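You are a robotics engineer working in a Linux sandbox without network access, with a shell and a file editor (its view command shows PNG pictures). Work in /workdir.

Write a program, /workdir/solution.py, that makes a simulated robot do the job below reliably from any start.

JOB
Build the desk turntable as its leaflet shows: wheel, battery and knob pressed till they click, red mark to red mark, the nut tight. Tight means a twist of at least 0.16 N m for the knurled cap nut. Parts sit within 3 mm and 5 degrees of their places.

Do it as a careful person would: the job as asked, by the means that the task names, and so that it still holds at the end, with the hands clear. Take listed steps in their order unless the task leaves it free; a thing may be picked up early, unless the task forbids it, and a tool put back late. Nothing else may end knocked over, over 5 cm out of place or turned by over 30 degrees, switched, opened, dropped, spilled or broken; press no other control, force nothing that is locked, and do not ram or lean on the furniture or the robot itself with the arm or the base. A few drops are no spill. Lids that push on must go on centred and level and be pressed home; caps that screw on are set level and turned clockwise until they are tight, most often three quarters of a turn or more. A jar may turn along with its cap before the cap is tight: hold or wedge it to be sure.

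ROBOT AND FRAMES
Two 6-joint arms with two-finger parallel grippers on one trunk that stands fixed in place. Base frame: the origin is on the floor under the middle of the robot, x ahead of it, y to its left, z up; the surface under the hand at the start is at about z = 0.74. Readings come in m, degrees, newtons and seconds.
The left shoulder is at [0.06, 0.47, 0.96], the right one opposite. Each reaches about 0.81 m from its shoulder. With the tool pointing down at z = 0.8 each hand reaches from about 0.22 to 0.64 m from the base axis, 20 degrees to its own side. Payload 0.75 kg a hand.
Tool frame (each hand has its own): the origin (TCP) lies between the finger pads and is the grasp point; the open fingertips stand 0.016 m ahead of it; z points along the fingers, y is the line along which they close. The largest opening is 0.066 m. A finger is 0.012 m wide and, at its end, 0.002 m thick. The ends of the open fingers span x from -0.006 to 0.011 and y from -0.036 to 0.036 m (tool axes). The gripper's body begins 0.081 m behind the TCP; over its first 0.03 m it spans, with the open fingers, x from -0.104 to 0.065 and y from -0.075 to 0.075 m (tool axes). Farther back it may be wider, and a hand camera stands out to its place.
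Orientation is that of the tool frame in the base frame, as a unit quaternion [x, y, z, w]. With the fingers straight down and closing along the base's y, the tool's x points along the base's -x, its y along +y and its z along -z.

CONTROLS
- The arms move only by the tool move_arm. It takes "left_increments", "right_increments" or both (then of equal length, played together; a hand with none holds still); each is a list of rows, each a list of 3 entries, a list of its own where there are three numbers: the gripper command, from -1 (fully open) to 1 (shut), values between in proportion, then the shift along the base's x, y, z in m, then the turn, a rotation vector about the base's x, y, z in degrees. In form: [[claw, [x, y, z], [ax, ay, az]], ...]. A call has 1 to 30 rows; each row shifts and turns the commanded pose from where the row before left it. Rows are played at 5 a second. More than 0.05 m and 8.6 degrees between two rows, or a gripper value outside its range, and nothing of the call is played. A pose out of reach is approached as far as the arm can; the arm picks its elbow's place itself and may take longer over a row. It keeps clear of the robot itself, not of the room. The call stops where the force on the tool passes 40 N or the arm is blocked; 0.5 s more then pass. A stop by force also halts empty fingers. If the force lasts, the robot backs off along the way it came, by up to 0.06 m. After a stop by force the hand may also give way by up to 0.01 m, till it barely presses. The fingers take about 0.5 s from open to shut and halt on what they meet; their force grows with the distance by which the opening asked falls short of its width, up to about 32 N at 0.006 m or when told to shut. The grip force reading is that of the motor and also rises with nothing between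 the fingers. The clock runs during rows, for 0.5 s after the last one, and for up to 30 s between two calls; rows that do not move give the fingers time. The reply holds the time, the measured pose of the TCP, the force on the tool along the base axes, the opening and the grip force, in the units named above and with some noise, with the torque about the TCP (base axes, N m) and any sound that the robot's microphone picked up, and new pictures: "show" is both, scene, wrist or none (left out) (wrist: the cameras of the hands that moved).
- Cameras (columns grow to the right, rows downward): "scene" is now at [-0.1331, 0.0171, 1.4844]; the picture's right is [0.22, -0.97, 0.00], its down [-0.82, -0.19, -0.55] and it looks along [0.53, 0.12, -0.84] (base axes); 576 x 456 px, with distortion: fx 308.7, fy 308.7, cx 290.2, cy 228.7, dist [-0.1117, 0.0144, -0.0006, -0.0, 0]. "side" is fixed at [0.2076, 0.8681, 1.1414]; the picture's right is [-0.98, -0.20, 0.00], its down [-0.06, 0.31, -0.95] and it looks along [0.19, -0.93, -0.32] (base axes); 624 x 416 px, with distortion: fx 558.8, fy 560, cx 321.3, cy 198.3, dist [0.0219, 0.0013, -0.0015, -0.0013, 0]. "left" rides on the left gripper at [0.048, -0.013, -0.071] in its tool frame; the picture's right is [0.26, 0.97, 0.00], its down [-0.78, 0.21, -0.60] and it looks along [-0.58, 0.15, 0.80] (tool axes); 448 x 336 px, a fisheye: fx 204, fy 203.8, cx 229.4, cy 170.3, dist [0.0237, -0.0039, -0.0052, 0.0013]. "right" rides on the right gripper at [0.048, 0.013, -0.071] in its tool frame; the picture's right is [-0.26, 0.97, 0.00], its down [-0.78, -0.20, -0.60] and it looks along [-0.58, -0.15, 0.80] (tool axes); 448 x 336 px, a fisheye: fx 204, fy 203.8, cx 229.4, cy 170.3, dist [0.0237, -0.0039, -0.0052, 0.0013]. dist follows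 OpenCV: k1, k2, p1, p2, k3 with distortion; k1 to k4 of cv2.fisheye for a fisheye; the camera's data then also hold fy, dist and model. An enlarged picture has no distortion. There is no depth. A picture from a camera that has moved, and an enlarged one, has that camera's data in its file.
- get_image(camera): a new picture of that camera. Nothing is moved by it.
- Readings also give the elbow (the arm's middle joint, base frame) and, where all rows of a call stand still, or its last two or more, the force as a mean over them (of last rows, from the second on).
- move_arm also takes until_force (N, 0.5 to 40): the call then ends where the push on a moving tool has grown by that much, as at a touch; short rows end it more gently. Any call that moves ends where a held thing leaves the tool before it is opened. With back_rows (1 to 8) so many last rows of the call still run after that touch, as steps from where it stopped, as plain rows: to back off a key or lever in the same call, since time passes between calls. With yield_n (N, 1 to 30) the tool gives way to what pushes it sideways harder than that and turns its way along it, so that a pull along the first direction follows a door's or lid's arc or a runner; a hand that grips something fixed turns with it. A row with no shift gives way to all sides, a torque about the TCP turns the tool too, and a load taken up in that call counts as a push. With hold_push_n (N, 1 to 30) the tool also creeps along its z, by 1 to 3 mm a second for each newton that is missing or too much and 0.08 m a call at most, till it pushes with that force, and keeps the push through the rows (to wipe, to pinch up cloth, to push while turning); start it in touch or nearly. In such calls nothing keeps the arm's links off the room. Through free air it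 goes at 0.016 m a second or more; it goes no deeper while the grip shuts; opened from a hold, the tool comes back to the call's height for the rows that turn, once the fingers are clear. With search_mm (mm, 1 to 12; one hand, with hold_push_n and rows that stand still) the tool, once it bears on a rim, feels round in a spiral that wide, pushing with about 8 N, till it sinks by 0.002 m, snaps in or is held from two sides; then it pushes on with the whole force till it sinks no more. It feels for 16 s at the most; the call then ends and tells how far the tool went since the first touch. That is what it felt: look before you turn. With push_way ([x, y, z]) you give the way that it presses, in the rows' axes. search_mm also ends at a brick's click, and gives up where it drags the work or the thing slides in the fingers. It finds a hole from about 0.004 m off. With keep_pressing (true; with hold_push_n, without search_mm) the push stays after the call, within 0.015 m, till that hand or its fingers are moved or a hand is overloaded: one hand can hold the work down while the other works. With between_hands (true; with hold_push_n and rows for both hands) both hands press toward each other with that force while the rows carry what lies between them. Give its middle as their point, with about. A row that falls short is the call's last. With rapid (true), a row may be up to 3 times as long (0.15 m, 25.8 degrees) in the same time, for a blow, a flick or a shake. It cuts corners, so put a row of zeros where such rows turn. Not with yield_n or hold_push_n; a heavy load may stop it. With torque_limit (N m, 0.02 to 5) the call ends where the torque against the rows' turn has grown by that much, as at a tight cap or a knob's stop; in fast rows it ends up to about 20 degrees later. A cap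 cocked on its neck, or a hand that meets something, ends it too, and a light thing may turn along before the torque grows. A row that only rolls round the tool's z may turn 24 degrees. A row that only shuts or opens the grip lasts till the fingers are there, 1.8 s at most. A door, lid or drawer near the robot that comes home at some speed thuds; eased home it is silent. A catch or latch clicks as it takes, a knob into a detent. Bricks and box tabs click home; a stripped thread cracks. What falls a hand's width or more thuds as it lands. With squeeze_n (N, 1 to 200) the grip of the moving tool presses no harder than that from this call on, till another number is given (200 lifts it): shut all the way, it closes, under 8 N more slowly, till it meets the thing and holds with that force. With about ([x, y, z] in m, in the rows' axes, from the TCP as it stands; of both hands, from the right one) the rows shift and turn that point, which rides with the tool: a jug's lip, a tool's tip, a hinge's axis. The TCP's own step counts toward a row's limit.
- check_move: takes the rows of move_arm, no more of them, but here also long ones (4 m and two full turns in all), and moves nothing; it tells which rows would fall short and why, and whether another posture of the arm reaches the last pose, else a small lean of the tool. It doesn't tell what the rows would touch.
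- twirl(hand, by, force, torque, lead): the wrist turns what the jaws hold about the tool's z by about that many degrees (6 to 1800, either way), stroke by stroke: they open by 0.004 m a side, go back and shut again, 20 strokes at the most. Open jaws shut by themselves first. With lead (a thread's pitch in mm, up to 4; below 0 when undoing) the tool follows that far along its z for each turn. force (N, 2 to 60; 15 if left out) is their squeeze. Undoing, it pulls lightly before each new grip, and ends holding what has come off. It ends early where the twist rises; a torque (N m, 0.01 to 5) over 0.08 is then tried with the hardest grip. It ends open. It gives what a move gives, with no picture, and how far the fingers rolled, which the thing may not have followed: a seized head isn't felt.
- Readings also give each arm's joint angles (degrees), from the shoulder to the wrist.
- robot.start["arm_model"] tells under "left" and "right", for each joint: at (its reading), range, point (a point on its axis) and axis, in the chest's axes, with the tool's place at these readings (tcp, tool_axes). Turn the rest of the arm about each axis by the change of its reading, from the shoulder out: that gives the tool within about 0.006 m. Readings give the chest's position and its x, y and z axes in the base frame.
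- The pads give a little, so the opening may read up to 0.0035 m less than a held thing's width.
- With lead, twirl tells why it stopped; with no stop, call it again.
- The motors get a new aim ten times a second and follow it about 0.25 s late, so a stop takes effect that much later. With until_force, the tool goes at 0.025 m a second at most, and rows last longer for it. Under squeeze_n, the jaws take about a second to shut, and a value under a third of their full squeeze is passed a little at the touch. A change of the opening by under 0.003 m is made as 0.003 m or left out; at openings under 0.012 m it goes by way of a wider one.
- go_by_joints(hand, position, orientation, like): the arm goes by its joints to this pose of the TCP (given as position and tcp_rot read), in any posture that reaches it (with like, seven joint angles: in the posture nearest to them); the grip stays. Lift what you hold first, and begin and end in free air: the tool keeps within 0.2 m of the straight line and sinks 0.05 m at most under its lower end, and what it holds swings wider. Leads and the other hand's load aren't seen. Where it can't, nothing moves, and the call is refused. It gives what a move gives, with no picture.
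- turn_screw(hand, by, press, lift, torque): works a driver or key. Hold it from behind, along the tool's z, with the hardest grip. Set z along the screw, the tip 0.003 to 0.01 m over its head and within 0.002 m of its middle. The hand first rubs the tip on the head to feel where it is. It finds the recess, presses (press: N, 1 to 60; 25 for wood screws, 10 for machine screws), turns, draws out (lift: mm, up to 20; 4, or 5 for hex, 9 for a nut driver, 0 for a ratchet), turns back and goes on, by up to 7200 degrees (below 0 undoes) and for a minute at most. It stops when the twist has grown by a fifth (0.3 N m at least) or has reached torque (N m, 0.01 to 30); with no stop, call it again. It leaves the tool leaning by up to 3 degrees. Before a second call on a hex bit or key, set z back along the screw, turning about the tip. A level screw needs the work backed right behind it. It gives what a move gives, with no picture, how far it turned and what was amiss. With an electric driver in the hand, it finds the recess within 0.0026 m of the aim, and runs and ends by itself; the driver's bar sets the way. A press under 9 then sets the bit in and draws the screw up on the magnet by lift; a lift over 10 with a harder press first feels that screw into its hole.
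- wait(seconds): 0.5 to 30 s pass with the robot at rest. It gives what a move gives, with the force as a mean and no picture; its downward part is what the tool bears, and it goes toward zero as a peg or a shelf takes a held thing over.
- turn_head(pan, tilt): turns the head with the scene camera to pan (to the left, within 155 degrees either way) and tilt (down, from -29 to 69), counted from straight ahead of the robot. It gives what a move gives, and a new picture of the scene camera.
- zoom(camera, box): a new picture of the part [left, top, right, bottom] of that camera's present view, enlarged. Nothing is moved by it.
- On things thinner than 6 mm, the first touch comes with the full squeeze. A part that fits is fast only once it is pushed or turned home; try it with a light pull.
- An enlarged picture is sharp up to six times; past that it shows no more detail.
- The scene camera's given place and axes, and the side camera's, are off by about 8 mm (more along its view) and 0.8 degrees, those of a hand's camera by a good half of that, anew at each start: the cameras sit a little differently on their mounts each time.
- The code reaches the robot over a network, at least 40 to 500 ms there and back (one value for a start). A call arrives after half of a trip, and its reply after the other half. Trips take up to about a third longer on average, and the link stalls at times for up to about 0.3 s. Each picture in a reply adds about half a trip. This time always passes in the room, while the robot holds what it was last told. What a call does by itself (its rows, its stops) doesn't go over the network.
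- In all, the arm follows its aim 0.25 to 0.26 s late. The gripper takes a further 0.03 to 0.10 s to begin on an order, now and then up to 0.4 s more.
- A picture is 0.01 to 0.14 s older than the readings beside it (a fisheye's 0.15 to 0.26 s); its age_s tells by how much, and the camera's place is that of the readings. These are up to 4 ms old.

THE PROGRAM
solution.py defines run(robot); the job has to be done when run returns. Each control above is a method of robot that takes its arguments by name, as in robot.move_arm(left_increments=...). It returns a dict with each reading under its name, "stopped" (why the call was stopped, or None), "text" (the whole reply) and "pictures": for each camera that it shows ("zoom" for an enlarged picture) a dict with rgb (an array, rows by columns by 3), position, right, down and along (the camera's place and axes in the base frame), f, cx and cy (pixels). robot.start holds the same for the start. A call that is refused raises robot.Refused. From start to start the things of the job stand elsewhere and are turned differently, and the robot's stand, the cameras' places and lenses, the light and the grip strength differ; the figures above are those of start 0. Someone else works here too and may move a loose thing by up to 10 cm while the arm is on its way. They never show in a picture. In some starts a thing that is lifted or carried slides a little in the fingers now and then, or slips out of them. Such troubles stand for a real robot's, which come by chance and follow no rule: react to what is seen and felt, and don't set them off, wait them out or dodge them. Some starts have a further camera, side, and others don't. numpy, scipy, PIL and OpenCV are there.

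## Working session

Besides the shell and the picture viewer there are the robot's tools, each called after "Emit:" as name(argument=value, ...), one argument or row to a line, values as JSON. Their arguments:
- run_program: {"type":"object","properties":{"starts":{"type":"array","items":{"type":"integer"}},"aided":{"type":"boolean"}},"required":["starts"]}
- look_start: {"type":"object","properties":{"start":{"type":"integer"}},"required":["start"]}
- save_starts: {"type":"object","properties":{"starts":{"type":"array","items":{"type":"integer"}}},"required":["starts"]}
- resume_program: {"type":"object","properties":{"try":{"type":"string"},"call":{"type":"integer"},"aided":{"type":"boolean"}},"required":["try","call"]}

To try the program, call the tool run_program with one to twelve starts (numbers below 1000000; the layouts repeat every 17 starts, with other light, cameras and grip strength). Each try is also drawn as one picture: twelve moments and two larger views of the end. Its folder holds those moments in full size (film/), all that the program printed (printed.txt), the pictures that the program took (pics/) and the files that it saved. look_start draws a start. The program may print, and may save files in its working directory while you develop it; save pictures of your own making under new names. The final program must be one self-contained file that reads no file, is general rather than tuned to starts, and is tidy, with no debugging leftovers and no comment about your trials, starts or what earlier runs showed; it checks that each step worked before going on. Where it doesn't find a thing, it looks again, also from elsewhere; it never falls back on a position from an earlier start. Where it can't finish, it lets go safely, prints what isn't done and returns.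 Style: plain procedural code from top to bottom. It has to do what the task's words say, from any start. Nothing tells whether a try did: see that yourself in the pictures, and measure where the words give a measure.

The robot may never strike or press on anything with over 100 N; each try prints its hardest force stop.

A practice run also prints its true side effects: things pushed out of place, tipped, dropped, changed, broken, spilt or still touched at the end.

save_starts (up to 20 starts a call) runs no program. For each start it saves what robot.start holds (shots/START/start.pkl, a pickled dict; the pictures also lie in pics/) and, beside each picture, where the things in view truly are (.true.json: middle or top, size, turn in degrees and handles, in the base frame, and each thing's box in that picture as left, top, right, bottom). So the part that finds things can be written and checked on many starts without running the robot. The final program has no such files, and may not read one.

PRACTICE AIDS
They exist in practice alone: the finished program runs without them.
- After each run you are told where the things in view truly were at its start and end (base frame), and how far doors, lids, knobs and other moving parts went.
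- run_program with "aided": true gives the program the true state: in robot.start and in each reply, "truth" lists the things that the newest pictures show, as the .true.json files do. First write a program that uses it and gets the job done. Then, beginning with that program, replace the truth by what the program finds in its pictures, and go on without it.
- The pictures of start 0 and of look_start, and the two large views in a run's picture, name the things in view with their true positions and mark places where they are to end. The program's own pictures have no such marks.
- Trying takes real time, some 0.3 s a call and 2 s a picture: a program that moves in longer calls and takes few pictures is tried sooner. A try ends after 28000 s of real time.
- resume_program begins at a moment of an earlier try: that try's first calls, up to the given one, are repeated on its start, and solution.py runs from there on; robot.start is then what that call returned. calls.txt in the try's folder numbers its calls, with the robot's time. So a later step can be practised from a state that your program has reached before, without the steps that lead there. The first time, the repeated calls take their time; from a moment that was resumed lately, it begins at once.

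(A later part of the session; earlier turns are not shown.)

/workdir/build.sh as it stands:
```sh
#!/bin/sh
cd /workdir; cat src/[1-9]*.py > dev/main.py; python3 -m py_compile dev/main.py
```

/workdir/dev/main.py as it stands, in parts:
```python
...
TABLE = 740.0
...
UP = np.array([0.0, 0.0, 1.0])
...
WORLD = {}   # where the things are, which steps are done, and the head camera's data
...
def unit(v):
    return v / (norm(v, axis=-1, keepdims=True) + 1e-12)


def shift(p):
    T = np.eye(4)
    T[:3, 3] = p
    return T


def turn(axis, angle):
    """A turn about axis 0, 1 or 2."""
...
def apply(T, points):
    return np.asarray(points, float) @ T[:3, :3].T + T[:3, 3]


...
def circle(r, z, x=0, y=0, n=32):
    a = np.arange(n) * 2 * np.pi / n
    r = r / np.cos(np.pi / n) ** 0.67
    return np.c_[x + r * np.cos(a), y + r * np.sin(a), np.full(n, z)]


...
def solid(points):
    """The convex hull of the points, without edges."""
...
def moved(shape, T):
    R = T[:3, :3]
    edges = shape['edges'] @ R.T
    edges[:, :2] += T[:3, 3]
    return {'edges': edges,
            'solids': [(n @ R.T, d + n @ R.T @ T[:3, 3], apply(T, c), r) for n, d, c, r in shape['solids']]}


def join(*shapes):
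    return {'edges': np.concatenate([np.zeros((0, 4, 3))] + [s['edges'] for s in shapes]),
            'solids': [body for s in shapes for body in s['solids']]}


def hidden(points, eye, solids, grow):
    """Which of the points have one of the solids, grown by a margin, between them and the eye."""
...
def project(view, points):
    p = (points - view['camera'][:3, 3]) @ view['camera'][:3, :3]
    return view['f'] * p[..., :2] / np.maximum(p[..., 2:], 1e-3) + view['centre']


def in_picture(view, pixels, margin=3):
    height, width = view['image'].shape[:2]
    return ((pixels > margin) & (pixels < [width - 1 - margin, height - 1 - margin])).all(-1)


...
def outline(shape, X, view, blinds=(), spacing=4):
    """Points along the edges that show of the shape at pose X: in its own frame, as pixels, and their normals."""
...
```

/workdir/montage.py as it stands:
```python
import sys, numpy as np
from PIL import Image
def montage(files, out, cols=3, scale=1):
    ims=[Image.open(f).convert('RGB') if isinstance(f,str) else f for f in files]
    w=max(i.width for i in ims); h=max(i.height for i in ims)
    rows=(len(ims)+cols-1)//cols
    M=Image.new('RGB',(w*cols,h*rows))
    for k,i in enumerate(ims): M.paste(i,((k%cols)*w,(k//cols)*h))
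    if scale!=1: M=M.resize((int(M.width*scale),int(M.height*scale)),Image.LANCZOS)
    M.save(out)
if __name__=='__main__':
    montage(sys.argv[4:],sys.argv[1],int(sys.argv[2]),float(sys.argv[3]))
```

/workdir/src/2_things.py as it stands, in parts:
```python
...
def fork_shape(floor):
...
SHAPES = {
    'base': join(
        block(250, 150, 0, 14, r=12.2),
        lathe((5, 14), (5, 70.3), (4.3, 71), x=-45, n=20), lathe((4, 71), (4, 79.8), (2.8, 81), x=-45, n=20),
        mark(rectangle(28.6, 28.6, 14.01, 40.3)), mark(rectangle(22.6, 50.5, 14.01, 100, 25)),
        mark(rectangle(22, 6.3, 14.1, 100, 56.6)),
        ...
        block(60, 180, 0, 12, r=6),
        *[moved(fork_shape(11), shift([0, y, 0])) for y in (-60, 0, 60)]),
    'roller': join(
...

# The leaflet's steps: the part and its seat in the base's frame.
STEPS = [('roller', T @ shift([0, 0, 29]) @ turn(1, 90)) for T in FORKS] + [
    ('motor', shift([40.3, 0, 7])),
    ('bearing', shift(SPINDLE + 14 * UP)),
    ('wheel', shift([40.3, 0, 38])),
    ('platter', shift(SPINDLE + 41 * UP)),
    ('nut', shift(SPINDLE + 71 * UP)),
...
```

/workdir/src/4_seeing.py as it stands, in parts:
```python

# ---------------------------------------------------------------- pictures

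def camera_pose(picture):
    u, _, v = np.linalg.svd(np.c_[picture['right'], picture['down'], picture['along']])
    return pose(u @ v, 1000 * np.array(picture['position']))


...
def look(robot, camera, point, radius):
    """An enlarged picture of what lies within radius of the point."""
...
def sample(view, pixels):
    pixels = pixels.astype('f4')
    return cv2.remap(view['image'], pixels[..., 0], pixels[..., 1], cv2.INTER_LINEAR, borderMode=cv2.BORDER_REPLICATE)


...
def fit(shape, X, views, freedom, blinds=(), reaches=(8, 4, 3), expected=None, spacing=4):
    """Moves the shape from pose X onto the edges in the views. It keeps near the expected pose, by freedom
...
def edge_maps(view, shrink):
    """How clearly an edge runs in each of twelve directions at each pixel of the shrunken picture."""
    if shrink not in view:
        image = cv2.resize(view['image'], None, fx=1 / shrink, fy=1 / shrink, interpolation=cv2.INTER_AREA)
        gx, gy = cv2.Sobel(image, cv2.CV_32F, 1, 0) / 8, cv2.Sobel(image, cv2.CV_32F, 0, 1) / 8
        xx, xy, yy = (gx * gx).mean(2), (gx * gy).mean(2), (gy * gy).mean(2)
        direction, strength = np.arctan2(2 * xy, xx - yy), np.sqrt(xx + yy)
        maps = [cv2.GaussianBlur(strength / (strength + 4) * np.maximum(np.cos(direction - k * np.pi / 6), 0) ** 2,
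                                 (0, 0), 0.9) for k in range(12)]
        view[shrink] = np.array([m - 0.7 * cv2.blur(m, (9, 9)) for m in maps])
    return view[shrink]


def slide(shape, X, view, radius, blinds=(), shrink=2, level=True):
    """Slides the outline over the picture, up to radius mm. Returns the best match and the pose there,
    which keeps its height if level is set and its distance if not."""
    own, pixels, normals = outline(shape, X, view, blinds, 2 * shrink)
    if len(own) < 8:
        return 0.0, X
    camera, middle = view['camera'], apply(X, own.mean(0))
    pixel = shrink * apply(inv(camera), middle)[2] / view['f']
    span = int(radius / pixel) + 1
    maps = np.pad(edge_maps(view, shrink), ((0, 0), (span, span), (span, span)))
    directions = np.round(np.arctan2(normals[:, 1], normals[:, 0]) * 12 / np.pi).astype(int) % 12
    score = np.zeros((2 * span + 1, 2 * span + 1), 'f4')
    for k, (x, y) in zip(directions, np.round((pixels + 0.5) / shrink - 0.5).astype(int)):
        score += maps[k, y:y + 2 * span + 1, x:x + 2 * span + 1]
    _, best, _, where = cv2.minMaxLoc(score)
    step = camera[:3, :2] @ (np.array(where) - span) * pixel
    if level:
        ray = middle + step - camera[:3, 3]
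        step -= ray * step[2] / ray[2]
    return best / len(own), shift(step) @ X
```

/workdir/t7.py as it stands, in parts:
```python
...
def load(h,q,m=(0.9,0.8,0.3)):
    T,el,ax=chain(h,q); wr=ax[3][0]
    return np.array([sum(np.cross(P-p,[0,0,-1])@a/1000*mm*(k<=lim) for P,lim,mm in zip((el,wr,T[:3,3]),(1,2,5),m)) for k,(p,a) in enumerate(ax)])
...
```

Emit:
run_program(
  starts=[18,20,22,30],
  aided=true,
)

```text
start 18: the program ran to its end; ended at 46 s after 41 calls; force stops 0; side effects: none; picture: runs/009_start18/film.png
truly, at the start (base frame, m): turntable base middle [0.5, 0.032, 0.781], turned -78.0 degrees; roller middle [0.489, 0.255, 0.764], turned -30.0 degrees; roller middle [0.349, 0.093, 0.752], turned 148.0 degrees; roller middle [0.444, 0.256, 0.764], turned -12.0 degrees; brass bearing middle [0.358, 0.183, 0.754], turned 6.0 degrees; stepper motor middle [0.35, 0.234, 0.76], turned -71.0 degrees; dotted platter middle [0.505, -0.222, 0.755], turned -102.0 degrees; wheel guard middle [0.317, -0.039, 0.768], turned -76.0 degrees; drive wheel middle [0.244, 0.205, 0.747], turned -89.0 degrees; knurled cap nut middle [0.242, 0.264, 0.748], turned 97.0 degrees; battery pack middle [0.325, -0.111, 0.751], turned 120.0 degrees; speed knob middle [0.275, -0.172, 0.75], turned -175.0 degrees; roller holder middle [0.486, 0.23, 0.756], turned -88.0 degrees; green plug middle [0.355, -0.379, 0.745], turned 0.0 degrees; green plug middle [0.401, -0.379, 0.745], turned 0.0 degrees; white plug middle [0.296, -0.379, 0.746], turned 0.0 degrees
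truly, at the end (base frame, m): turntable base middle [0.5, 0.032, 0.781], turned -78.0 degrees; roller middle [0.489, 0.255, 0.764], turned -30.0 degrees; roller middle [0.349, 0.093, 0.752], turned 148.0 degrees; roller middle [0.444, 0.256, 0.764], turned -12.0 degrees; brass bearing middle [0.358, 0.183, 0.754], turned 6.0 degrees; stepper motor middle [0.35, 0.234, 0.76], turned -71.0 degrees; dotted platter middle [0.505, -0.222, 0.755], turned -102.0 degrees; wheel guard middle [0.317, -0.039, 0.768], turned -76.0 degrees; drive wheel middle [0.244, 0.205, 0.747], turned -89.0 degrees; knurled cap nut middle [0.242, 0.264, 0.748], turned 97.0 degrees; battery pack middle [0.325, -0.111, 0.751], turned 120.0 degrees; speed knob middle [0.275, -0.172, 0.75], turned -175.0 degrees; copper heat sink middle [0.408, 0.5, 0.757], turned -84.0 degrees; white lead middle [0.273, -0.494, 0.743]; green lead middle [0.378, -0.494, 0.743]; laser module middle [0.408, 0.57, 0.761], turned -90.0 degrees
left 0 [50. 15. 97. -1. 57.  6.] [350. 128. 922.] [-1.5  1.2 -0.6 -0.  -0.   0.4]
fingers 0.95 [ 2.   1.4 -0.2  0.2  0.1  0.2]
left 1 [ 32.  25.  97.  21.  46. -61.] [442. 175. 855.] [-0.5 -0.5 -2.1 -0.  -0.1  0.2]
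left 2 [ 53.   8. 130. -18.  13.  24.] [315. 158. 852.] [-1.3  0.2 -2.5  0.1 -0.  -0. ]
left 3 [ 63.  33.  83. -20.  53.  64.] [346.  27. 855.] [-0.9  0.5 -0.8  0.   0.1 -0.3]
right 0 [53. 24. 84. -1. 62.  5.] [356. -74. 921.] [ 1.  -0.7 -3.4  0.2 -0.1 -0.4]
fingers 0.96 [ 0.9 -1.2 -1.1 -0.3 -0.3  0.5]
right 1 [ 65.  42.  68. -18.  59.  59.] [346.  24. 854.] [-0.6  1.7 -0.5  0.5  0.1  0.1]
right 2 [ 55.  15. 119. -12.  16.  17.] [ 326. -108.  851.] [-1.3 -1.3 -1.  -0.2  0.1  0. ]
right 3 [ 37.  33.  84.  19.  51. -58.] [ 455. -115.  854.] [-2.6  0.3 -1.8 -0.1  0.1 -0.1]

start 20: the program ran to its end; ended at 64 s after 41 calls; force stops 0; side effects: none; picture: runs/009_start20/film.png
truly, at the start (base frame, m): turntable base middle [0.493, 0.116, 0.781], turned -92.0 degrees; roller middle [0.273, 0.14, 0.752], turned 128.0 degrees; roller middle [0.34, 0.108, 0.752], turned -111.0 degrees; roller middle [0.349, 0.27, 0.764], turned -52.0 degrees; brass bearing middle [0.35, 0.39, 0.754], turned -129.0 degrees; stepper motor middle [0.359, -0.001, 0.76], turned -82.0 degrees; dotted platter middle [0.447, -0.149, 0.755], turned 161.0 degrees; wheel guard middle [0.325, 0.048, 0.768], turned -90.0 degrees; drive wheel middle [0.245, 0.207, 0.747], turned -145.0 degrees; knurled cap nut middle [0.269, -0.017, 0.748], turned 116.0 degrees; battery pack middle [0.302, -0.151, 0.751], turned 116.0 degrees; speed knob middle [0.262, -0.086, 0.75], turned 27.0 degrees; roller holder middle [0.389, 0.3, 0.756], turned -85.0 degrees; white plug middle [0.296, -0.279, 0.746], turned 0.0 degrees; white plug middle [0.25, -0.279, 0.746], turned 0.0 degrees; green plug middle [0.355, -0.279, 0.745], turned 0.0 degrees
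truly, at the end (base frame, m): turntable base middle [0.493, 0.116, 0.781], turned -92.0 degrees; roller middle [0.273, 0.14, 0.752], turned 128.0 degrees; roller middle [0.34, 0.108, 0.752], turned -111.0 degrees; roller middle [0.349, 0.27, 0.764], turned -52.0 degrees; brass bearing middle [0.35, 0.39, 0.754], turned -129.0 degrees; stepper motor middle [0.359, -0.001, 0.76], turned -82.0 degrees; dotted platter middle [0.447, -0.149, 0.755], turned 161.0 degrees; wheel guard middle [0.325, 0.048, 0.768], turned -90.0 degrees; drive wheel middle [0.245, 0.207, 0.747], turned -145.0 degrees; knurled cap nut middle [0.269, -0.017, 0.748], turned 116.0 degrees; battery pack middle [0.302, -0.151, 0.751], turned 116.0 degrees; speed knob middle [0.262, -0.086, 0.75], turned 27.0 degrees; blue plug middle [0.296, -0.534, 0.745], turned 0.0 degrees; red plug middle [0.355, -0.534, 0.746], turned 0.0 degrees; blue plug middle [0.25, -0.534, 0.745], turned 0.0 degrees; red plug middle [0.401, -0.534, 0.746], turned 0.0 degrees
left 0 [ 45.   5. 112.  -1.  53.   7.] [335. 198. 922.] [-2.8  0.6 -3.9  0.4  0.   0.2]
fingers 0.93 [-1.  -2.3  8.2 -0.2  0.1 -0.4]
left 1 [ 23.  15. 113.  24.  42. -68.] [423. 260. 861.] [-4.4  2.1 -3.3  0.5  0.3 -0. ]
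left 2 [ 48.  -3. 144. -26.  10.  33.] [293. 231. 856.] [-1.4  1.1 -3.1  0.   0.1  0.1]
left 3 [ 61.  22. 101. -23.  47.  70.] [334. 100. 861.] [-2.7  0.5 -0.1  0.1 -0.1  0.1]
right 0 [58. 36. 63. -1. 71.  4.] [359.  -1. 922.] [-0.  -0.5  1.9  0.2 -0.2 -0.2]
fingers 0.96 [-1.7  0.8 -0.1 -0.4  0.2 -0.2]
right 1 [ 68.  58.  36. -16.  73.  53.] [339.  96. 853.] [-0.9 -3.  -1.2 -0.3  0.5 -0. ]
right 2 [ 59.  24. 105.  -7.  22.  12.] [330. -38. 849.] [-2.1 -0.3 -1.  -0.1 -0.   0.1]
right 3 [ 43.  45.  62.  17.  60. -53.] [459. -35. 853.] [-1.8 -0.5 -1.6 -0.1  0.3 -0.1]

start 22: the program ran to its end; ended at 51 s after 41 calls; force stops 0; side effects: none; picture: runs/009_start22/film.png
truly, at the start (base frame, m): turntable base middle [0.517, 0.01, 0.781], turned -92.0 degrees; roller middle [0.369, 0.088, 0.752], turned -62.0 degrees; roller middle [0.628, -0.086, 0.752], turned -71.0 degrees; roller middle [0.561, 0.242, 0.752], turned 54.0 degrees; brass bearing middle [0.328, 0.219, 0.754], turned 115.0 degrees; stepper motor middle [0.644, -0.017, 0.76], turned 141.0 degrees; dotted platter middle [0.579, -0.27, 0.755], turned -167.0 degrees; wheel guard middle [0.328, -0.097, 0.768], turned -57.0 degrees; drive wheel middle [0.316, 0.118, 0.747], turned -159.0 degrees; knurled cap nut middle [0.307, 0.038, 0.748], turned 54.0 degrees; battery pack middle [0.351, -0.29, 0.751], turned 104.0 degrees; speed knob middle [0.329, -0.213, 0.75], turned 28.0 degrees; roller holder middle [0.523, 0.185, 0.756], turned -90.0 degrees; white plug middle [0.346, -0.429, 0.746], turned 0.0 degrees; white plug middle [0.3, -0.429, 0.746], turned 0.0 degrees; green plug middle [0.405, -0.429, 0.745], turned 0.0 degrees
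truly, at the end (base frame, m): turntable base middle [0.517, 0.01, 0.781], turned -92.0 degrees; roller middle [0.369, 0.088, 0.752], turned -62.0 degrees; roller middle [0.628, -0.086, 0.752], turned -71.0 degrees; roller middle [0.561, 0.242, 0.752], turned 54.0 degrees; brass bearing middle [0.328, 0.219, 0.754], turned 115.0 degrees; stepper motor middle [0.644, -0.017, 0.76], turned 141.0 degrees; dotted platter middle [0.579, -0.27, 0.755], turned -167.0 degrees; wheel guard middle [0.328, -0.097, 0.768], turned -57.0 degrees; drive wheel middle [0.316, 0.118, 0.747], turned -159.0 degrees; knurled cap nut middle [0.307, 0.038, 0.748], turned 54.0 degrees; battery pack middle [0.351, -0.29, 0.751], turned 104.0 degrees; speed knob middle [0.329, -0.213, 0.75], turned 28.0 degrees; white plug middle [0.3, -0.429, 0.746], turned 0.0 degrees; white lead middle [0.323, -0.544, 0.743]; white plug middle [0.346, -0.429, 0.746], turned 0.0 degrees; green plug middle [0.405, -0.429, 0.745], turned 0.0 degrees
left 0 [50. 20. 90. -1. 60.  5.] [367. 107. 921.] [-1.5 -0.1 -0.3  0.1  0.1  0.3]
fingers 0.96 [ 3.3 -1.1 -0.5 -0.5  0.2 -0.6]
left 1 [ 33.  30.  90.  20.  48. -59.] [459. 153. 854.] [-3.7  2.3 -3.6  0.5  0.3  0.1]
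left 2 [ 53.  13. 124. -15.  14.  21.] [332. 136. 850.] [-2.5  0.8 -3.6  0.5  0.6  0.1]
left 3 [ 63.  39.  74. -19.  56.  61.] [363.   4. 854.] [-0.3 -0.4 -1.2  0.   0.1  0.1]
right 0 [51. 23. 86. -1. 62.  5.] [368. -90. 922.] [-0.5 -0.  -1.3  0.  -0.1 -0.4]
fingers 0.94 [ 3.6 -2.7 -0.3  0.1  0.2 -0.1]
right 1 [ 63.  40.  71. -18.  58.  60.] [364.   4. 857.] [-1.   2.1 -1.4  0.5  0.  -0.1]
right 2 [ 52.  14. 121. -10.  16.  15.] [ 340. -127.  854.] [-1.4 -0.6 -1.3 -0.3  0.1  0. ]
right 3 [ 34.  33.  84.  19.  51. -58.] [ 470. -136.  857.] [ 0.   0.1 -1.2  0.1  0.2 -0.1]

start 30: the program ran to its end; ended at 58 s after 41 calls; force stops 0; side effects: none; picture: runs/009_start30/film.png
truly, at the start (base frame, m): turntable base middle [0.551, -0.027, 0.781], turned -81.0 degrees; roller middle [0.309, 0.129, 0.752], turned -130.0 degrees; roller middle [0.62, 0.216, 0.751], turned -122.0 degrees; roller middle [0.53, 0.11, 0.752], turned 45.0 degrees; brass bearing middle [0.33, 0.221, 0.754], turned -108.0 degrees; stepper motor middle [0.361, -0.11, 0.76], turned 180.0 degrees; dotted platter middle [0.535, -0.285, 0.755], turned 139.0 degrees; wheel guard middle [0.364, -0.226, 0.768], turned -67.0 degrees; drive wheel middle [0.338, 0.019, 0.747], turned 2.0 degrees; knurled cap nut middle [0.4, -0.054, 0.748], turned 78.0 degrees; battery pack middle [0.411, 0.08, 0.751], turned 31.0 degrees; speed knob middle [0.285, -0.187, 0.75], turned -84.0 degrees; roller holder middle [0.562, 0.176, 0.756], turned -105.0 degrees; white plug middle [0.346, -0.429, 0.746], turned 0.0 degrees; green plug middle [0.405, -0.429, 0.745], turned 0.0 degrees; white plug middle [0.3, -0.429, 0.746], turned 0.0 degrees
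truly, at the end (base frame, m): turntable base middle [0.551, -0.027, 0.781], turned -81.0 degrees; roller middle [0.309, 0.129, 0.752], turned -130.0 degrees; roller middle [0.62, 0.216, 0.751], turned -122.0 degrees; roller middle [0.53, 0.11, 0.752], turned 45.0 degrees; brass bearing middle [0.33, 0.221, 0.754], turned -108.0 degrees; stepper motor middle [0.361, -0.11, 0.76], turned 180.0 degrees; dotted platter middle [0.535, -0.285, 0.755], turned 139.0 degrees; wheel guard middle [0.364, -0.226, 0.768], turned -67.0 degrees; drive wheel middle [0.338, 0.019, 0.747], turned 2.0 degrees; knurled cap nut middle [0.4, -0.054, 0.748], turned 78.0 degrees; battery pack middle [0.411, 0.08, 0.751], turned 31.0 degrees; speed knob middle [0.285, -0.187, 0.75], turned -84.0 degrees; white lead middle [0.323, -0.543, 0.743]; white plug middle [0.3, -0.429, 0.746], turned 0.0 degrees; white plug middle [0.346, -0.429, 0.746], turned 0.0 degrees; green plug middle [0.405, -0.429, 0.745], turned 0.0 degrees
left 0 [50. 30. 74. -1. 66.  5.] [402.  70. 921.] [-0.7 -1.  -0.6 -0.4 -0.3  0.3]
fingers 0.96 [ 3.   2.9 -4.2  0.2  0.4 -0.1]
left 1 [ 35.  39.  74.  18.  54. -55.] [493. 113. 852.] [-0.7 -0.3 -0.6 -0.2 -0.2  0.2]
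left 2 [ 52.  20. 111. -10.  19.  15.] [369.  97. 849.] [-2.   1.  -2.8  0.1  0.3 -0.1]
left 3 [ 61.  50.  52. -17.  65.  56.] [400. -33. 852.] [-0.9  0.   0.1  0.3 -0.3  0.1]
right 0 [47. 22. 86. -1. 61.  5.] [ 396. -115.  922.] [-1.   0.7 -1.5 -0.  -0.2 -0.4]
fingers 0.95 [ 2.5 -2.6  3.4  0.2 -0.2  0.4]
right 1 [ 59.  40.  71. -18.  58.  60.] [396. -19. 860.] [-1.2  0.7 -0.7  0.3 -0.1  0.4]
right 2 [ 48.  13. 121. -11.  16.  16.] [ 361. -149.  857.] [-1.7  0.1 -1.5 -0.1  0.3  0.1]
right 3 [ 29.  32.  85.  19.  51. -58.] [ 490. -170.  860.] [-2.   0.6 -1.7  0.   0.1  0. ]
```

```bash
cd /workdir; cat > dev/show.py <<'EOF'
import sys; sys.path.insert(0,'/workdir'); sys.path.insert(0,'/workdir/dev')
from montage import montage
from PIL import Image
import numpy as np, cv2, pickle
import main as M
np.set_printoptions(precision=2,suppress=True,linewidth=200)
def img(v,scale=1):
    im=np.clip(v['image'],0,255).astype('u1')
    return im if scale==1 else cv2.resize(im,None,fx=scale,fy=scale,interpolation=cv2.INTER_CUBIC)
def draw(im,shape,X,v,blinds=(),scale=1,col=(255,0,255)):
    P,uv,n=M.outline(v.get('shape',shape),X,v,blinds,3)
    for u in (uv+0.5)*scale-0.5: cv2.circle(im,(int(u[0]*16),int(u[1]*16)),8,col,-1,cv2.LINE_AA,4)
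    return im
def sheet(ims,cols,scale=1,out='/workdir/v/a.png'): montage([Image.fromarray(i) for i in ims],out,cols,scale)
EOF
python3 - <<'EOF'
import sys; sys.path.insert(0,'/workdir/dev')
from show import *
D=[pickle.load(open(f'/workdir/runs/009_start{s}/data.pkl','rb')) for s in (18,20,22,30)]
sheet([img(v) for d in D for v in d['wide']],2,0.9)
print([v['f'] for v in D[0]['wide']+D[0]['near']])
EOF
```

```text
[971.9, 972.6, 1921.5, 1963.9, 1949.6, 2298.6, 2286.7, 2298.6]
```

View /workdir/v/a.png

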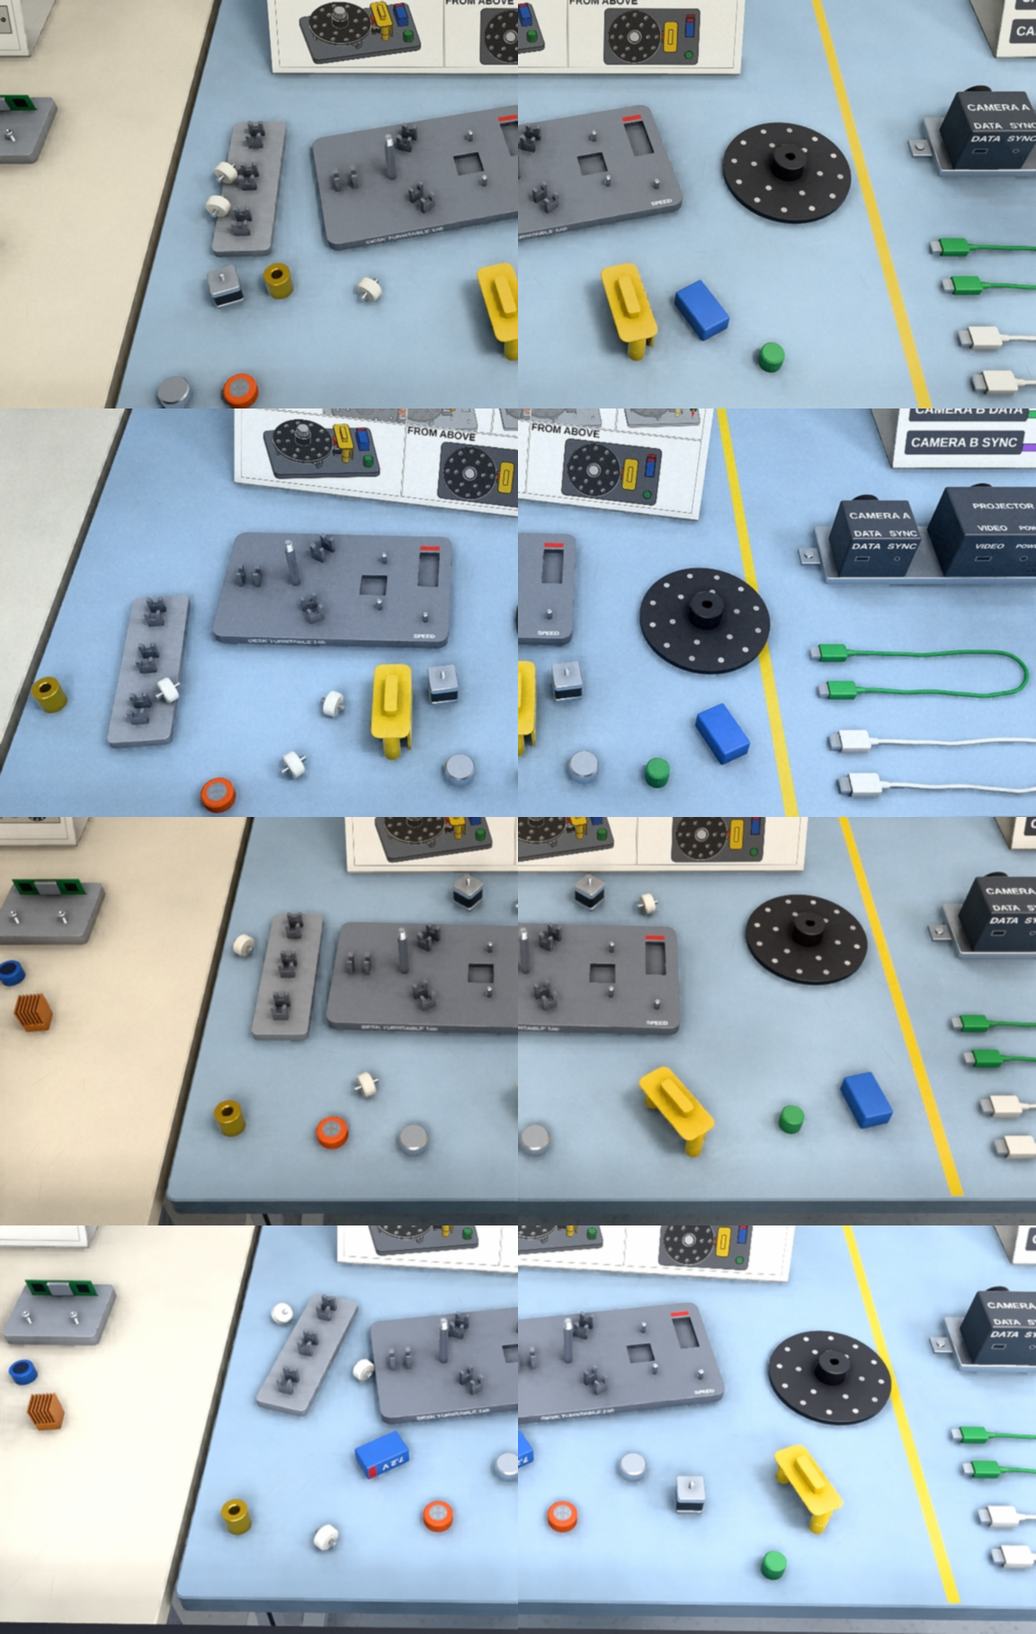

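```bash
cd /workdir; python3 - <<'EOF'
import sys,glob; sys.path.insert(0,'/workdir/dev')
from show import *
fs=sorted(glob.glob('shots/*/pics/000_side.png')); print(fs)
D=[pickle.load(open(f'/workdir/runs/009_start{s}/data.pkl','rb')) for s in (18,22)]
ims=[np.array(Image.open(f).convert('RGB')) for f in fs[:2]]+[img(D[0]['near'][3]),img(D[1]['near'][4])]
sheet(ims,2,1)
EOF
```

```text
['shots/0/pics/000_side.png', 'shots/1/pics/000_side.png', 'shots/10/pics/000_side.png', 'shots/11/pics/000_side.png', 'shots/12/pics/000_side.png', 'shots/13/pics/000_side.png', 'shots/14/pics/000_side.png', 'shots/15/pics/000_side.png', 'shots/16/pics/000_side.png', 'shots/2/pics/000_side.png', 'shots/3/pics/000_side.png', 'shots/4/pics/000_side.png', 'shots/5/pics/000_side.png', 'shots/6/pics/000_side.png', 'shots/7/pics/000_side.png', 'shots/8/pics/000_side.png', 'shots/9/pics/000_side.png']
```

View /workdir/v/a.png

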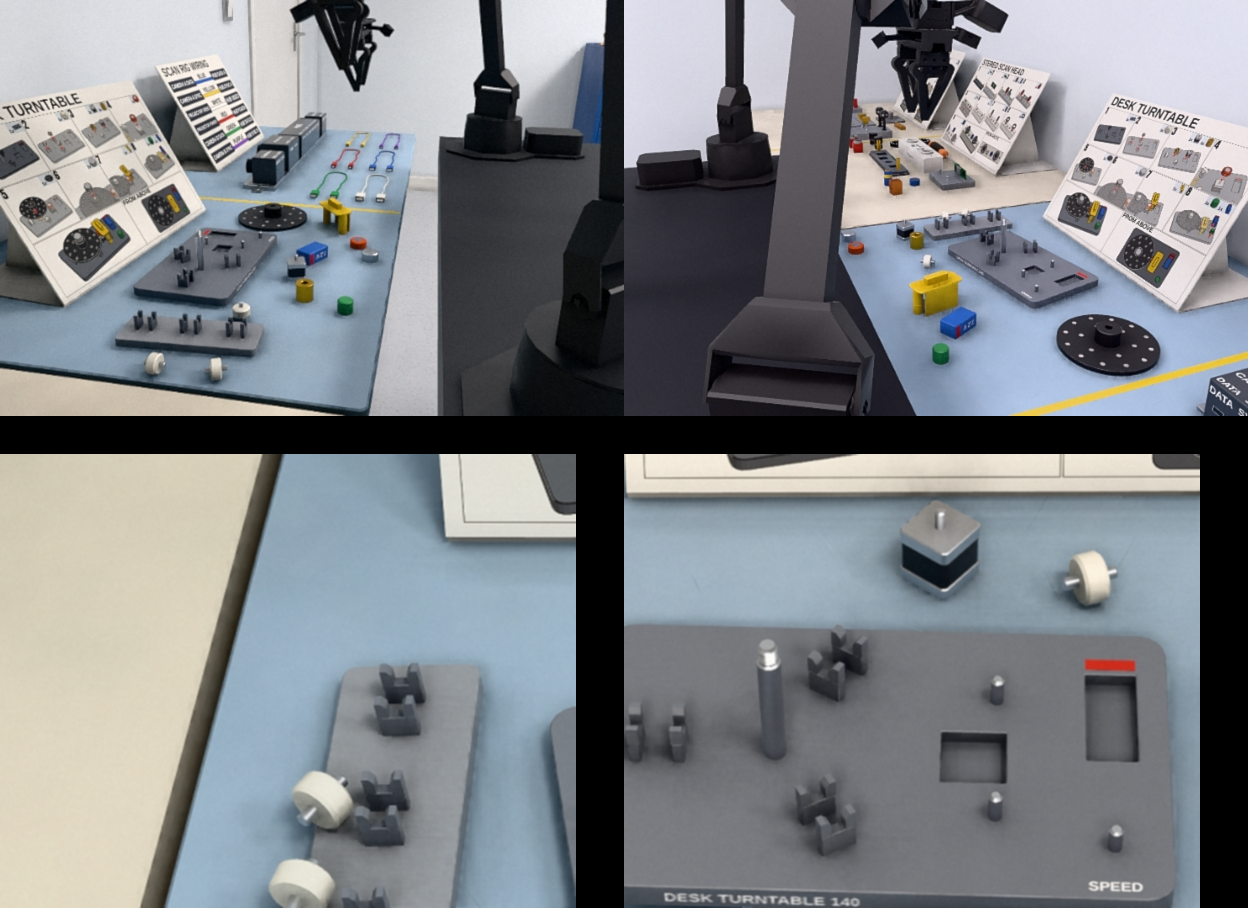

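```bash
cd /workdir
python3 - <<'EOF'
import sys,glob; sys.path.insert(0,'/workdir/dev')
from show import *; from truth import things
from collections import defaultdict
R=defaultdict(list)
for s in (18,20,22,30):
    d=pickle.load(open(f'/workdir/runs/009_start{s}/data.pkl','rb'))
    print(np.abs(d['wide'][0]['given']-d['wide'][1]['given']).max(),[v['centre'] for v in d['wide']])
    mat=np.median(np.concatenate([d['wide'][0]['image'][100:,300:].reshape(-1,3),d['wide'][1]['image'][100:,:300].reshape(-1,3)]),0); print('mat',mat)
    for v in d['wide']:
        t=np.log((v['image']+8)/(mat+8)); tone=np.stack([t[...,0]-t[...,1],t[...,2]-t[...,1],t.mean(2)],2)
        ismat=(np.hypot(tone[...,0],tone[...,1])<0.07)&(np.abs(tone[...,2])<0.5)
        R['mat'].append(np.r_[tone[ismat].std(0),ismat.mean()])
        for th in d['truth']:
            c=np.array(th['centre'])*1000
            if 'base' in th['name']: c[2]=754
            uv=M.project(v,c)
            if not M.in_picture(v,uv,15): continue
            x,y=uv.astype(int); r=22 if min(th['size'][:2] if 'size' in th else [0])<0.05 else 30
            p=tone[max(y-r,0):y+r,max(x-r,0):x+r][~ismat[max(y-r,0):y+r,max(x-r,0):x+r]]
            if len(p)>30: R[th['name']].append(np.r_[np.median(p,0),np.percentile(p[:,2],[15,85])])
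for k,v in R.items(): print(k,' | '.join(' '.join(f'{a:.2f}' for a in x) for x in v[:5]))
EOF
```

```text
0.0 [array([509. , 185.6]), array([ 70.6, 185.7])]
mat [156.88 180.16 195.81]
0.0 [array([507.1, 188.5]), array([ 68.9, 184.9])]
mat [151.33 183.49 213.99]
0.0 [array([509.7, 186. ]), array([ 68.9, 185.9])]
mat [149.   164.74 174.24]
0.0 [array([508.6, 186.3]), array([ 71. , 186.4])]
mat [172.8  199.78 230.33]
mat 0.01 0.01 0.11 0.40 | 0.01 0.01 0.11 0.65 | 0.01 0.01 0.11 0.56 | 0.01 0.01 0.11 0.61 | 0.01 0.01 0.12 0.37
turntable base 0.09 -0.02 -0.34 -0.44 -0.30 | 0.09 -0.02 -0.30 -0.41 -0.26 | 0.09 -0.02 -0.27 -0.39 -0.25 | 0.08 -0.01 -0.30 -0.47 -0.28 | 0.08 -0.02 -0.24 -0.40 -0.22
roller 0.11 -0.07 -0.20 -0.78 0.18 | 0.12 -0.12 0.12 -0.34 0.24 | 0.11 -0.09 -0.35 -0.66 0.20 | 0.14 -0.13 0.23 -0.24 0.30 | 0.14 -0.14 0.15 -0.25 0.29
brass bearing 0.25 -1.24 -0.78 -0.92 -0.52 | 0.25 -1.39 -0.88 -1.00 -0.53 | 0.25 -1.39 -0.76 -0.94 -0.40 | 0.24 -1.25 -0.70 -0.88 -0.40
stepper motor 0.09 -0.05 -0.17 -0.52 -0.13 | 0.10 -0.04 -0.03 -1.50 0.04 | 0.10 -0.04 -0.01 -1.52 0.06 | 0.10 -0.07 -0.19 -1.56 0.09 | 0.10 -0.06 -0.11 -1.51 0.13
wheel guard 0.30 -1.33 -0.48 -0.91 -0.19 | 0.30 -1.22 -0.41 -0.85 -0.14 | 0.31 -1.28 -0.31 -0.58 -0.13 | 0.30 -1.55 -0.35 -0.80 -0.09 | 0.23 -1.06 -0.25 -0.72 -0.06
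drive wheel 0.71 -0.45 -0.56 -0.79 -0.28 | 0.81 -0.49 -0.56 -1.07 -0.22 | 0.74 -0.42 -0.42 -0.75 -0.13 | 0.67 -0.36 -0.39 -0.71 -0.06 | 0.64 -0.30 -0.34 -0.64 -0.01
knurled cap nut 0.09 -0.05 -0.24 -0.41 -0.23 | 0.10 -0.05 0.05 -0.37 0.06 | 0.10 -0.05 0.07 -0.34 0.08 | 0.09 -0.04 0.02 -0.09 0.02 | 0.09 -0.05 0.07 0.05 0.08
dotted platter 0.14 -0.05 -1.14 -2.02 -1.01 | 0.09 0.01 -1.14 -1.66 -1.07 | 0.16 -0.07 -1.15 -1.86 -1.02 | 0.11 -0.04 -0.98 -1.60 -0.85
battery pack -0.45 0.46 -0.41 -1.18 -0.35 | -0.41 0.46 -0.34 -0.39 -0.29 | -0.51 0.49 -0.33 -0.66 -0.27 | -0.54 0.47 -0.42 -0.63 -0.39
speed knob -0.53 -0.53 -0.45 -1.22 -0.35 | -0.60 -0.52 -0.46 -1.11 -0.41 | -0.60 -0.55 -0.34 -0.92 -0.25 | -0.56 -0.52 -0.31 -1.04 -0.26
white plug 0.12 -0.11 0.36 -0.05 0.37 | 0.14 -0.14 0.23 0.02 0.24
green plug -0.86 -0.64 -0.62 -0.98 -0.38
```

```bash
cd /workdir; python3 - <<'EOF'
s=open('src/4_seeing.py').read()
s=s.replace("""        view[shrink] = np.array([m - 0.7 * cv2.blur(m, (9, 9)) for m in maps])
""","""        view[shrink] = np.array([np.pad(m - 0.7 * cv2.blur(m, (9, 9)), RIM) for m in maps])
""")
s=s.replace("""    span = int(radius / pixel) + 1
    maps = np.pad(edge_maps(view, shrink), ((0, 0), (span, span), (span, span)))
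""","""    span = min(int(radius / pixel) + 1, RIM - 1)
    maps = edge_maps(view, shrink)
""")
s=s.replace("np.round((pixels + 0.5) / shrink - 0.5).astype(int)):","np.round((pixels + 0.5) / shrink - 0.5).astype(int) + RIM - span):")
s=s.replace("""# ---------------------------------------------------------------- pictures

""","""# ---------------------------------------------------------------- pictures

RIM = 60   # pixels round the edge maps


""")
open('src/4_seeing.py','w').write(s)
s=open('src/2_things.py').read()
s=s.replace("*[moved(fork_shape(11), shift([0, y, 0])) for y in (-60, 0, 60)]),","*[moved(fork_shape(11), shift([0, y, 0]) @ turn(2, 90)) for y in (-60, 0, 60)]),")
s=s.replace("""# The leaflet's steps""","""MIDDLES = {kind: (shape['edges'][:, 0].min(0) + shape['edges'][:, 0].max(0)) / 2 for kind, shape in SHAPES.items()}
SIZES = {kind: norm(shape['edges'][:, 0] - MIDDLES[kind], axis=1).max() for kind, shape in SHAPES.items()}

# Colour against the mat (logarithms of red / green, blue / green and brightness), and its spread.
TONES = {
    'base': ((0.09, -0.02, -0.3), (0.04, 0.04, 0.25)),
    'holder': ((0.09, -0.02, -0.3), (0.04, 0.04, 0.25)),
    'platter': ((0.12, -0.04, -1.25), (0.15, 0.15, 0.45)),
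    'guard': ((0.3, -1.35, -0.45), (0.15, 0.45, 0.45)),
    'battery': ((-0.55, 0.5, -0.5), (0.35, 0.2, 0.5)),
    'wheel': ((1.0, -0.6, -0.6), (0.4, 0.45, 0.5)),
    'knob': ((-0.6, -0.53, -0.55), (0.25, 0.15, 0.5)),
    'bearing': ((0.25, -1.4, -0.75), (0.12, 0.5, 0.45)),
    'motor': ((0.05, 0.0, -1.4), (0.2, 0.2, 0.5)),
    'roller': ((0.13, -0.14, 0.15), (0.05, 0.05, 0.25)),
    'nut': ((0.095, -0.05, -0.02), (0.035, 0.04, 0.3)),
}

# The ways a thing may lie, the usual ones first, and the turn after which it looks the same again (0: round).
UPRIGHT, ON_SIDE, UPSIDE_DOWN = np.eye(4), turn(1, 90), turn(1, 180)
RESTS = {
    'base': [(UPRIGHT, 360)],
    'holder': [(UPRIGHT, 180)],
    'platter': [(UPRIGHT, 60)],
    'guard': [(UPRIGHT, 360)],
    'battery': [(ON_SIDE, 180), (UPRIGHT, 180), (turn(0, 90), 180)],
    'wheel': [(UPRIGHT, 0), (UPSIDE_DOWN, 0), (ON_SIDE, 360)],
    'knob': [(UPRIGHT, 0), (UPSIDE_DOWN, 0), (ON_SIDE, 360)],
    'bearing': [(UPRIGHT, 0), (ON_SIDE, 180)],
    'motor': [(UPRIGHT, 90), (ON_SIDE, 360)],
    'roller': [(ON_SIDE, 180), (turn(1, 43), 360), (UPRIGHT, 0)],
    'nut': [(UPRIGHT, 0), (UPSIDE_DOWN, 0), (ON_SIDE, 360)],
}

# The leaflet's steps""")
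open('src/2_things.py','w').write(s)
EOF
cat > src/6_finding.py <<'EOF'
# ---------------------------------------------------------------- finding things

CELL = 2.0
GROUND = np.dstack(np.meshgrid(np.arange(140, 800, CELL), np.arange(-520, 520, CELL), [TABLE], indexing='ij'))


def overview(robot):
    """The whole work place in one view, made of two enlarged pictures, with its colours against the mat."""
    view, other = [look(robot, 'scene', [400, y, TABLE], 245) for y in (215, -215)]
    height, width = view['image'].shape[:2]
    scale = view['f'] / other['f']
    corner = view['centre'] - scale * other['centre']
    image = cv2.warpAffine(other['image'], np.c_[scale * np.eye(2), corner], (int(corner[0] + scale * width), height),
                           flags=cv2.INTER_CUBIC, borderMode=cv2.BORDER_REPLICATE)
    image[:, :width - 3] = view['image'][:, :width - 3]
    view['image'] = image
    WORLD['mat'] = np.ones(3)
    colours = tones(sample(view, project(view, GROUND[60:240, 130:390])))
    usual = np.median(colours, (0, 1))
    WORLD['mat'] = np.median(colours[norm(colours[..., :2] - usual[:2], axis=2) < 0.05], 0) + 1
    return view


def tones(image):
    logs = np.log(np.maximum(image, 0) + 8)
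    return np.stack([logs[..., 0] - logs[..., 1], logs[..., 2] - logs[..., 1], logs.mean(-1)], -1) - WORLD['mat'] + 1


def likeness(kind, colours):
    tone, spread = TONES[kind]
    return np.exp(-(((colours - tone) / spread) ** 2).sum(-1) / 2).astype('f4')


def is_mat(colours):
    return (norm(colours[..., :2], axis=-1) < 0.055) & (np.abs(colours[..., 2]) < 0.6)


def silhouette(shape, X, view):
    """The pixels that the shape covers in the view."""
    mask = np.zeros(view['image'].shape[:2], 'u1')
    cv2.fillConvexPoly(mask, cv2.convexHull(project(view, apply(X, shape['edges'][:, 0])).round().astype('i4')), 1)
    return mask


def chart_table(view):
    """Maps the bare mat, the work area that it spans, and the leaflet that stands at its back."""
    pixels = project(view, GROUND)
    colours = tones(sample(view, pixels))
    bare = cv2.morphologyEx((is_mat(colours) & in_picture(view, pixels)).astype('u1'), cv2.MORPH_OPEN, np.ones((3, 3)))
    labels = cv2.connectedComponents(bare, connectivity=4)[1]
    middle = labels[60:240, 180:340]
    WORLD['bare'] = labels == np.bincount(middle[middle > 0]).argmax()
    area = np.zeros_like(bare)
    cv2.fillConvexPoly(area, cv2.convexHull(np.argwhere(WORLD['bare'])[:, ::-1].astype('i4')), 1)
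    WORLD['area'] = area > 0
    paper = (likeness('roller', colours) > 0.1) & (GROUND[..., 0] > 560) & cv2.dilate(area, np.ones((121, 1))).astype(bool)
    count, labels, stats, _ = cv2.connectedComponentsWithStats(cv2.morphologyEx(paper.astype('u1'), cv2.MORPH_CLOSE, np.ones((3, 3))))
    sheets = np.isin(labels, [k for k in range(1, count) if stats[k, cv2.CC_STAT_WIDTH] * CELL > 120])
    foot = GROUND[sheets][::5]
    WORLD['leaflet'] = solid(np.r_[foot, foot + [120, 0, 250]])['solids'] if len(foot) > 20 else []


def middle_of(kind, X):
    return apply(X, MIDDLES[kind])


def resting(kind, rest, yaw, x, y, floor=TABLE):
    """The pose of a thing that lies in that way with its middle over x, y."""
    R = turn(2, yaw) @ rest @ shift(-MIDDLES[kind])
    return shift([x, y, floor - apply(R, SHAPES[kind]['edges'][:, 0])[:, 2].min()]) @ R


def floor_under(point):
    """The height of the table, the base's plate or the holder's at this point."""
    for kind, half, height in (('base', (125, 75), 14), ('holder', (30, 90), 12)):
        if kind in WORLD and (np.abs(apply(inv(WORLD[kind]), point)[:2]) < half).all():
            return TABLE + height
    return TABLE


def shape_of(kind):
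    if kind != 'base':
        return SHAPES[kind]
    return join(SHAPES['base'], *[moved(SHAPES[STEPS[step][0]], STEPS[step][1]) for step in WORLD['done']])


def recognise(kind, view, point, radius, blinds=(), freedom=(6, 6, 1, 1, 1, 10)):
    """The resting pose of the thing that best fits the view within radius of the point, and how well it fits."""
    shape, eye = shape_of(kind), view['camera'][:3, 3]
    span = SIZES[kind] * view['f'] / norm(point - eye)
    shrink = int(np.clip(span / 12, 1, 5))
    trials = []
    for rank, (rest, period) in enumerate(RESTS[kind]):
        found = []
        for yaw in np.arange(0, period or 1, 5 if SIZES[kind] > 90 else 15):
            floors = {TABLE} if SIZES[kind] > 90 else {TABLE, floor_under(point + unit(eye - point) * 10), floor_under(point)}
            for floor in floors:
                height = middle_of(kind, resting(kind, rest, yaw, 0, 0, floor))[2]
                x, y, _ = point + (eye - point) * (height - point[2]) / (eye - point)[2]
                found.append(slide(shape, resting(kind, rest, yaw, x, y, floor), view, radius, blinds, shrink))
        for _, X in sorted(found, key=lambda trial: -trial[0])[:4]:
            X, quality = fit(shape, X, [view], freedom, blinds, (3 * shrink + 2, 2 * shrink + 1, 3), spacing=min(shrink + 1, 4))
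            trials.append((quality - 0.03 * rank, X))
    quality, X = max(trials, key=lambda trial: trial[0])
    return X, quality


def colour_share(kind, X, view):
    """How much of the thing's place in the view has its colour."""
    colours = tones(view['image'][silhouette(SHAPES[kind], X, view) > 0])
    return float((likeness(kind, colours) > 0.15).mean()) if len(colours) else 0.0


def candidates(kind, view, taken, count):
    """The places in the work area, outside those taken, that have most of the thing's colour."""
    height = np.clip(MIDDLES[kind][2], 12, 14 if SIZES[kind] > 60 else 35)
    pixels = project(view, GROUND + height * UP)
    free = cv2.remap(1 - np.minimum(taken, 1), *pixels.astype('f4').transpose(2, 0, 1), cv2.INTER_NEAREST)
    area = cv2.dilate(WORLD['area'].astype('u1'), np.ones((9, 9)))
    score = cv2.GaussianBlur(likeness(kind, tones(sample(view, pixels))) * free * area, (0, 0), SIZES[kind] / CELL / 3)
    peaks = np.argwhere((score >= cv2.dilate(score, np.ones((9, 9)))) & (score > 0.06))
    peaks = peaks[np.argsort(-score[tuple(peaks.T)])[:count]]
    return [GROUND[i, j] + height * UP for i, j in peaks]


EOF
sed -i "s/WORLD\['mat'\] = np.ones(3)/WORLD['mat'] = np.zeros(3)/; s/ < 0.05\], 0) + 1/ < 0.05], 0)/; s/ - WORLD\['mat'\] + 1/ - WORLD['mat']/" src/6_finding.py; ./build.sh
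cat > t10.py <<'EOF'
import sys,time; sys.path.insert(0,'/workdir/dev')
from show import *; from truth import things
NAME={'base':'turntable base','holder':'roller holder','platter':'dotted platter','guard':'wheel guard','battery':'battery pack','wheel':'drive wheel','knob':'speed knob','bearing':'brass bearing','motor':'stepper motor','roller':'roller','nut':'knurled cap nut'}
ims=[]
for s in (18,20,22,30):
    d=pickle.load(open(f'/workdir/runs/009_start{s}/data.pkl','rb')); W=M.WORLD; W.clear(); W['done']=[]
    it=iter(d['wide']); M.look=lambda *a:next(it)
    t=time.time(); v=M.overview(None); M.chart_table(v); taken=np.zeros(v['image'].shape[:2],'u1'); im=img(v); print(s,'chart',round(time.time()-t,2))
    for kind in NAME:
        t=time.time(); out=[]
        tr=[np.array(x['centre'])*1000 for x in d['truth'] if x['name']==NAME[kind]]
        res=[]
        for p in M.candidates(kind,v,taken if kind!='roller' else 0*taken,2 if M.SIZES[kind]>40 else 5):
            X,q=M.recognise(kind,v,p,M.SIZES[kind]*0.6); c=M.colour_share(kind,X,v); res.append((q,c,X))
            e=min(np.linalg.norm(M.middle_of(kind,X)-c_) for c_ in tr); out.append(f'{"*" if e<25 else ""}q{q:.2f} c{c:.2f}'+(f' e{e:.0f}' if e<25 else ''))
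        for q,c,X in sorted(res,key=lambda r:-r[0]*min(r[1],0.5))[:3 if kind=='roller' else 1]:
            draw(im,M.SHAPES[kind],X,v); taken|=M.silhouette(M.SHAPES[kind],X,v)
            if kind in('base','holder'): W[kind]=X
        print('  ',kind,' | '.join(out),f'{time.time()-t:.1f}s')
    g=np.dstack([W['bare']*255,W['area']*128,M.hidden(M.GROUND.reshape(-1,3)+[0,0,3],np.array([0,0,1e6]),W['leaflet'],0).reshape(W['bare'].shape)*255]).astype('u1')[::-1,::-1]
    ims.append(np.hstack([im,cv2.resize(g,(715,im.shape[0]))]))
sheet(ims,1,0.95)
EOF
python3 t10.py
```

```text
18 chart 0.05
   base *q0.86 c0.87 e8 0.2sTraceback (most recent call last):
  File "/workdir/t10.py", line 15, in <module>
    e=min(np.linalg.norm(M.middle_of(kind,X)-c_) for c_ in tr); out.append(f'{"*" if e<25 else ""}q{q:.2f} c{c:.2f}'+(f' e{e:.0f}' if e<25 else ''))
ValueError: min() iterable argument is empty
```

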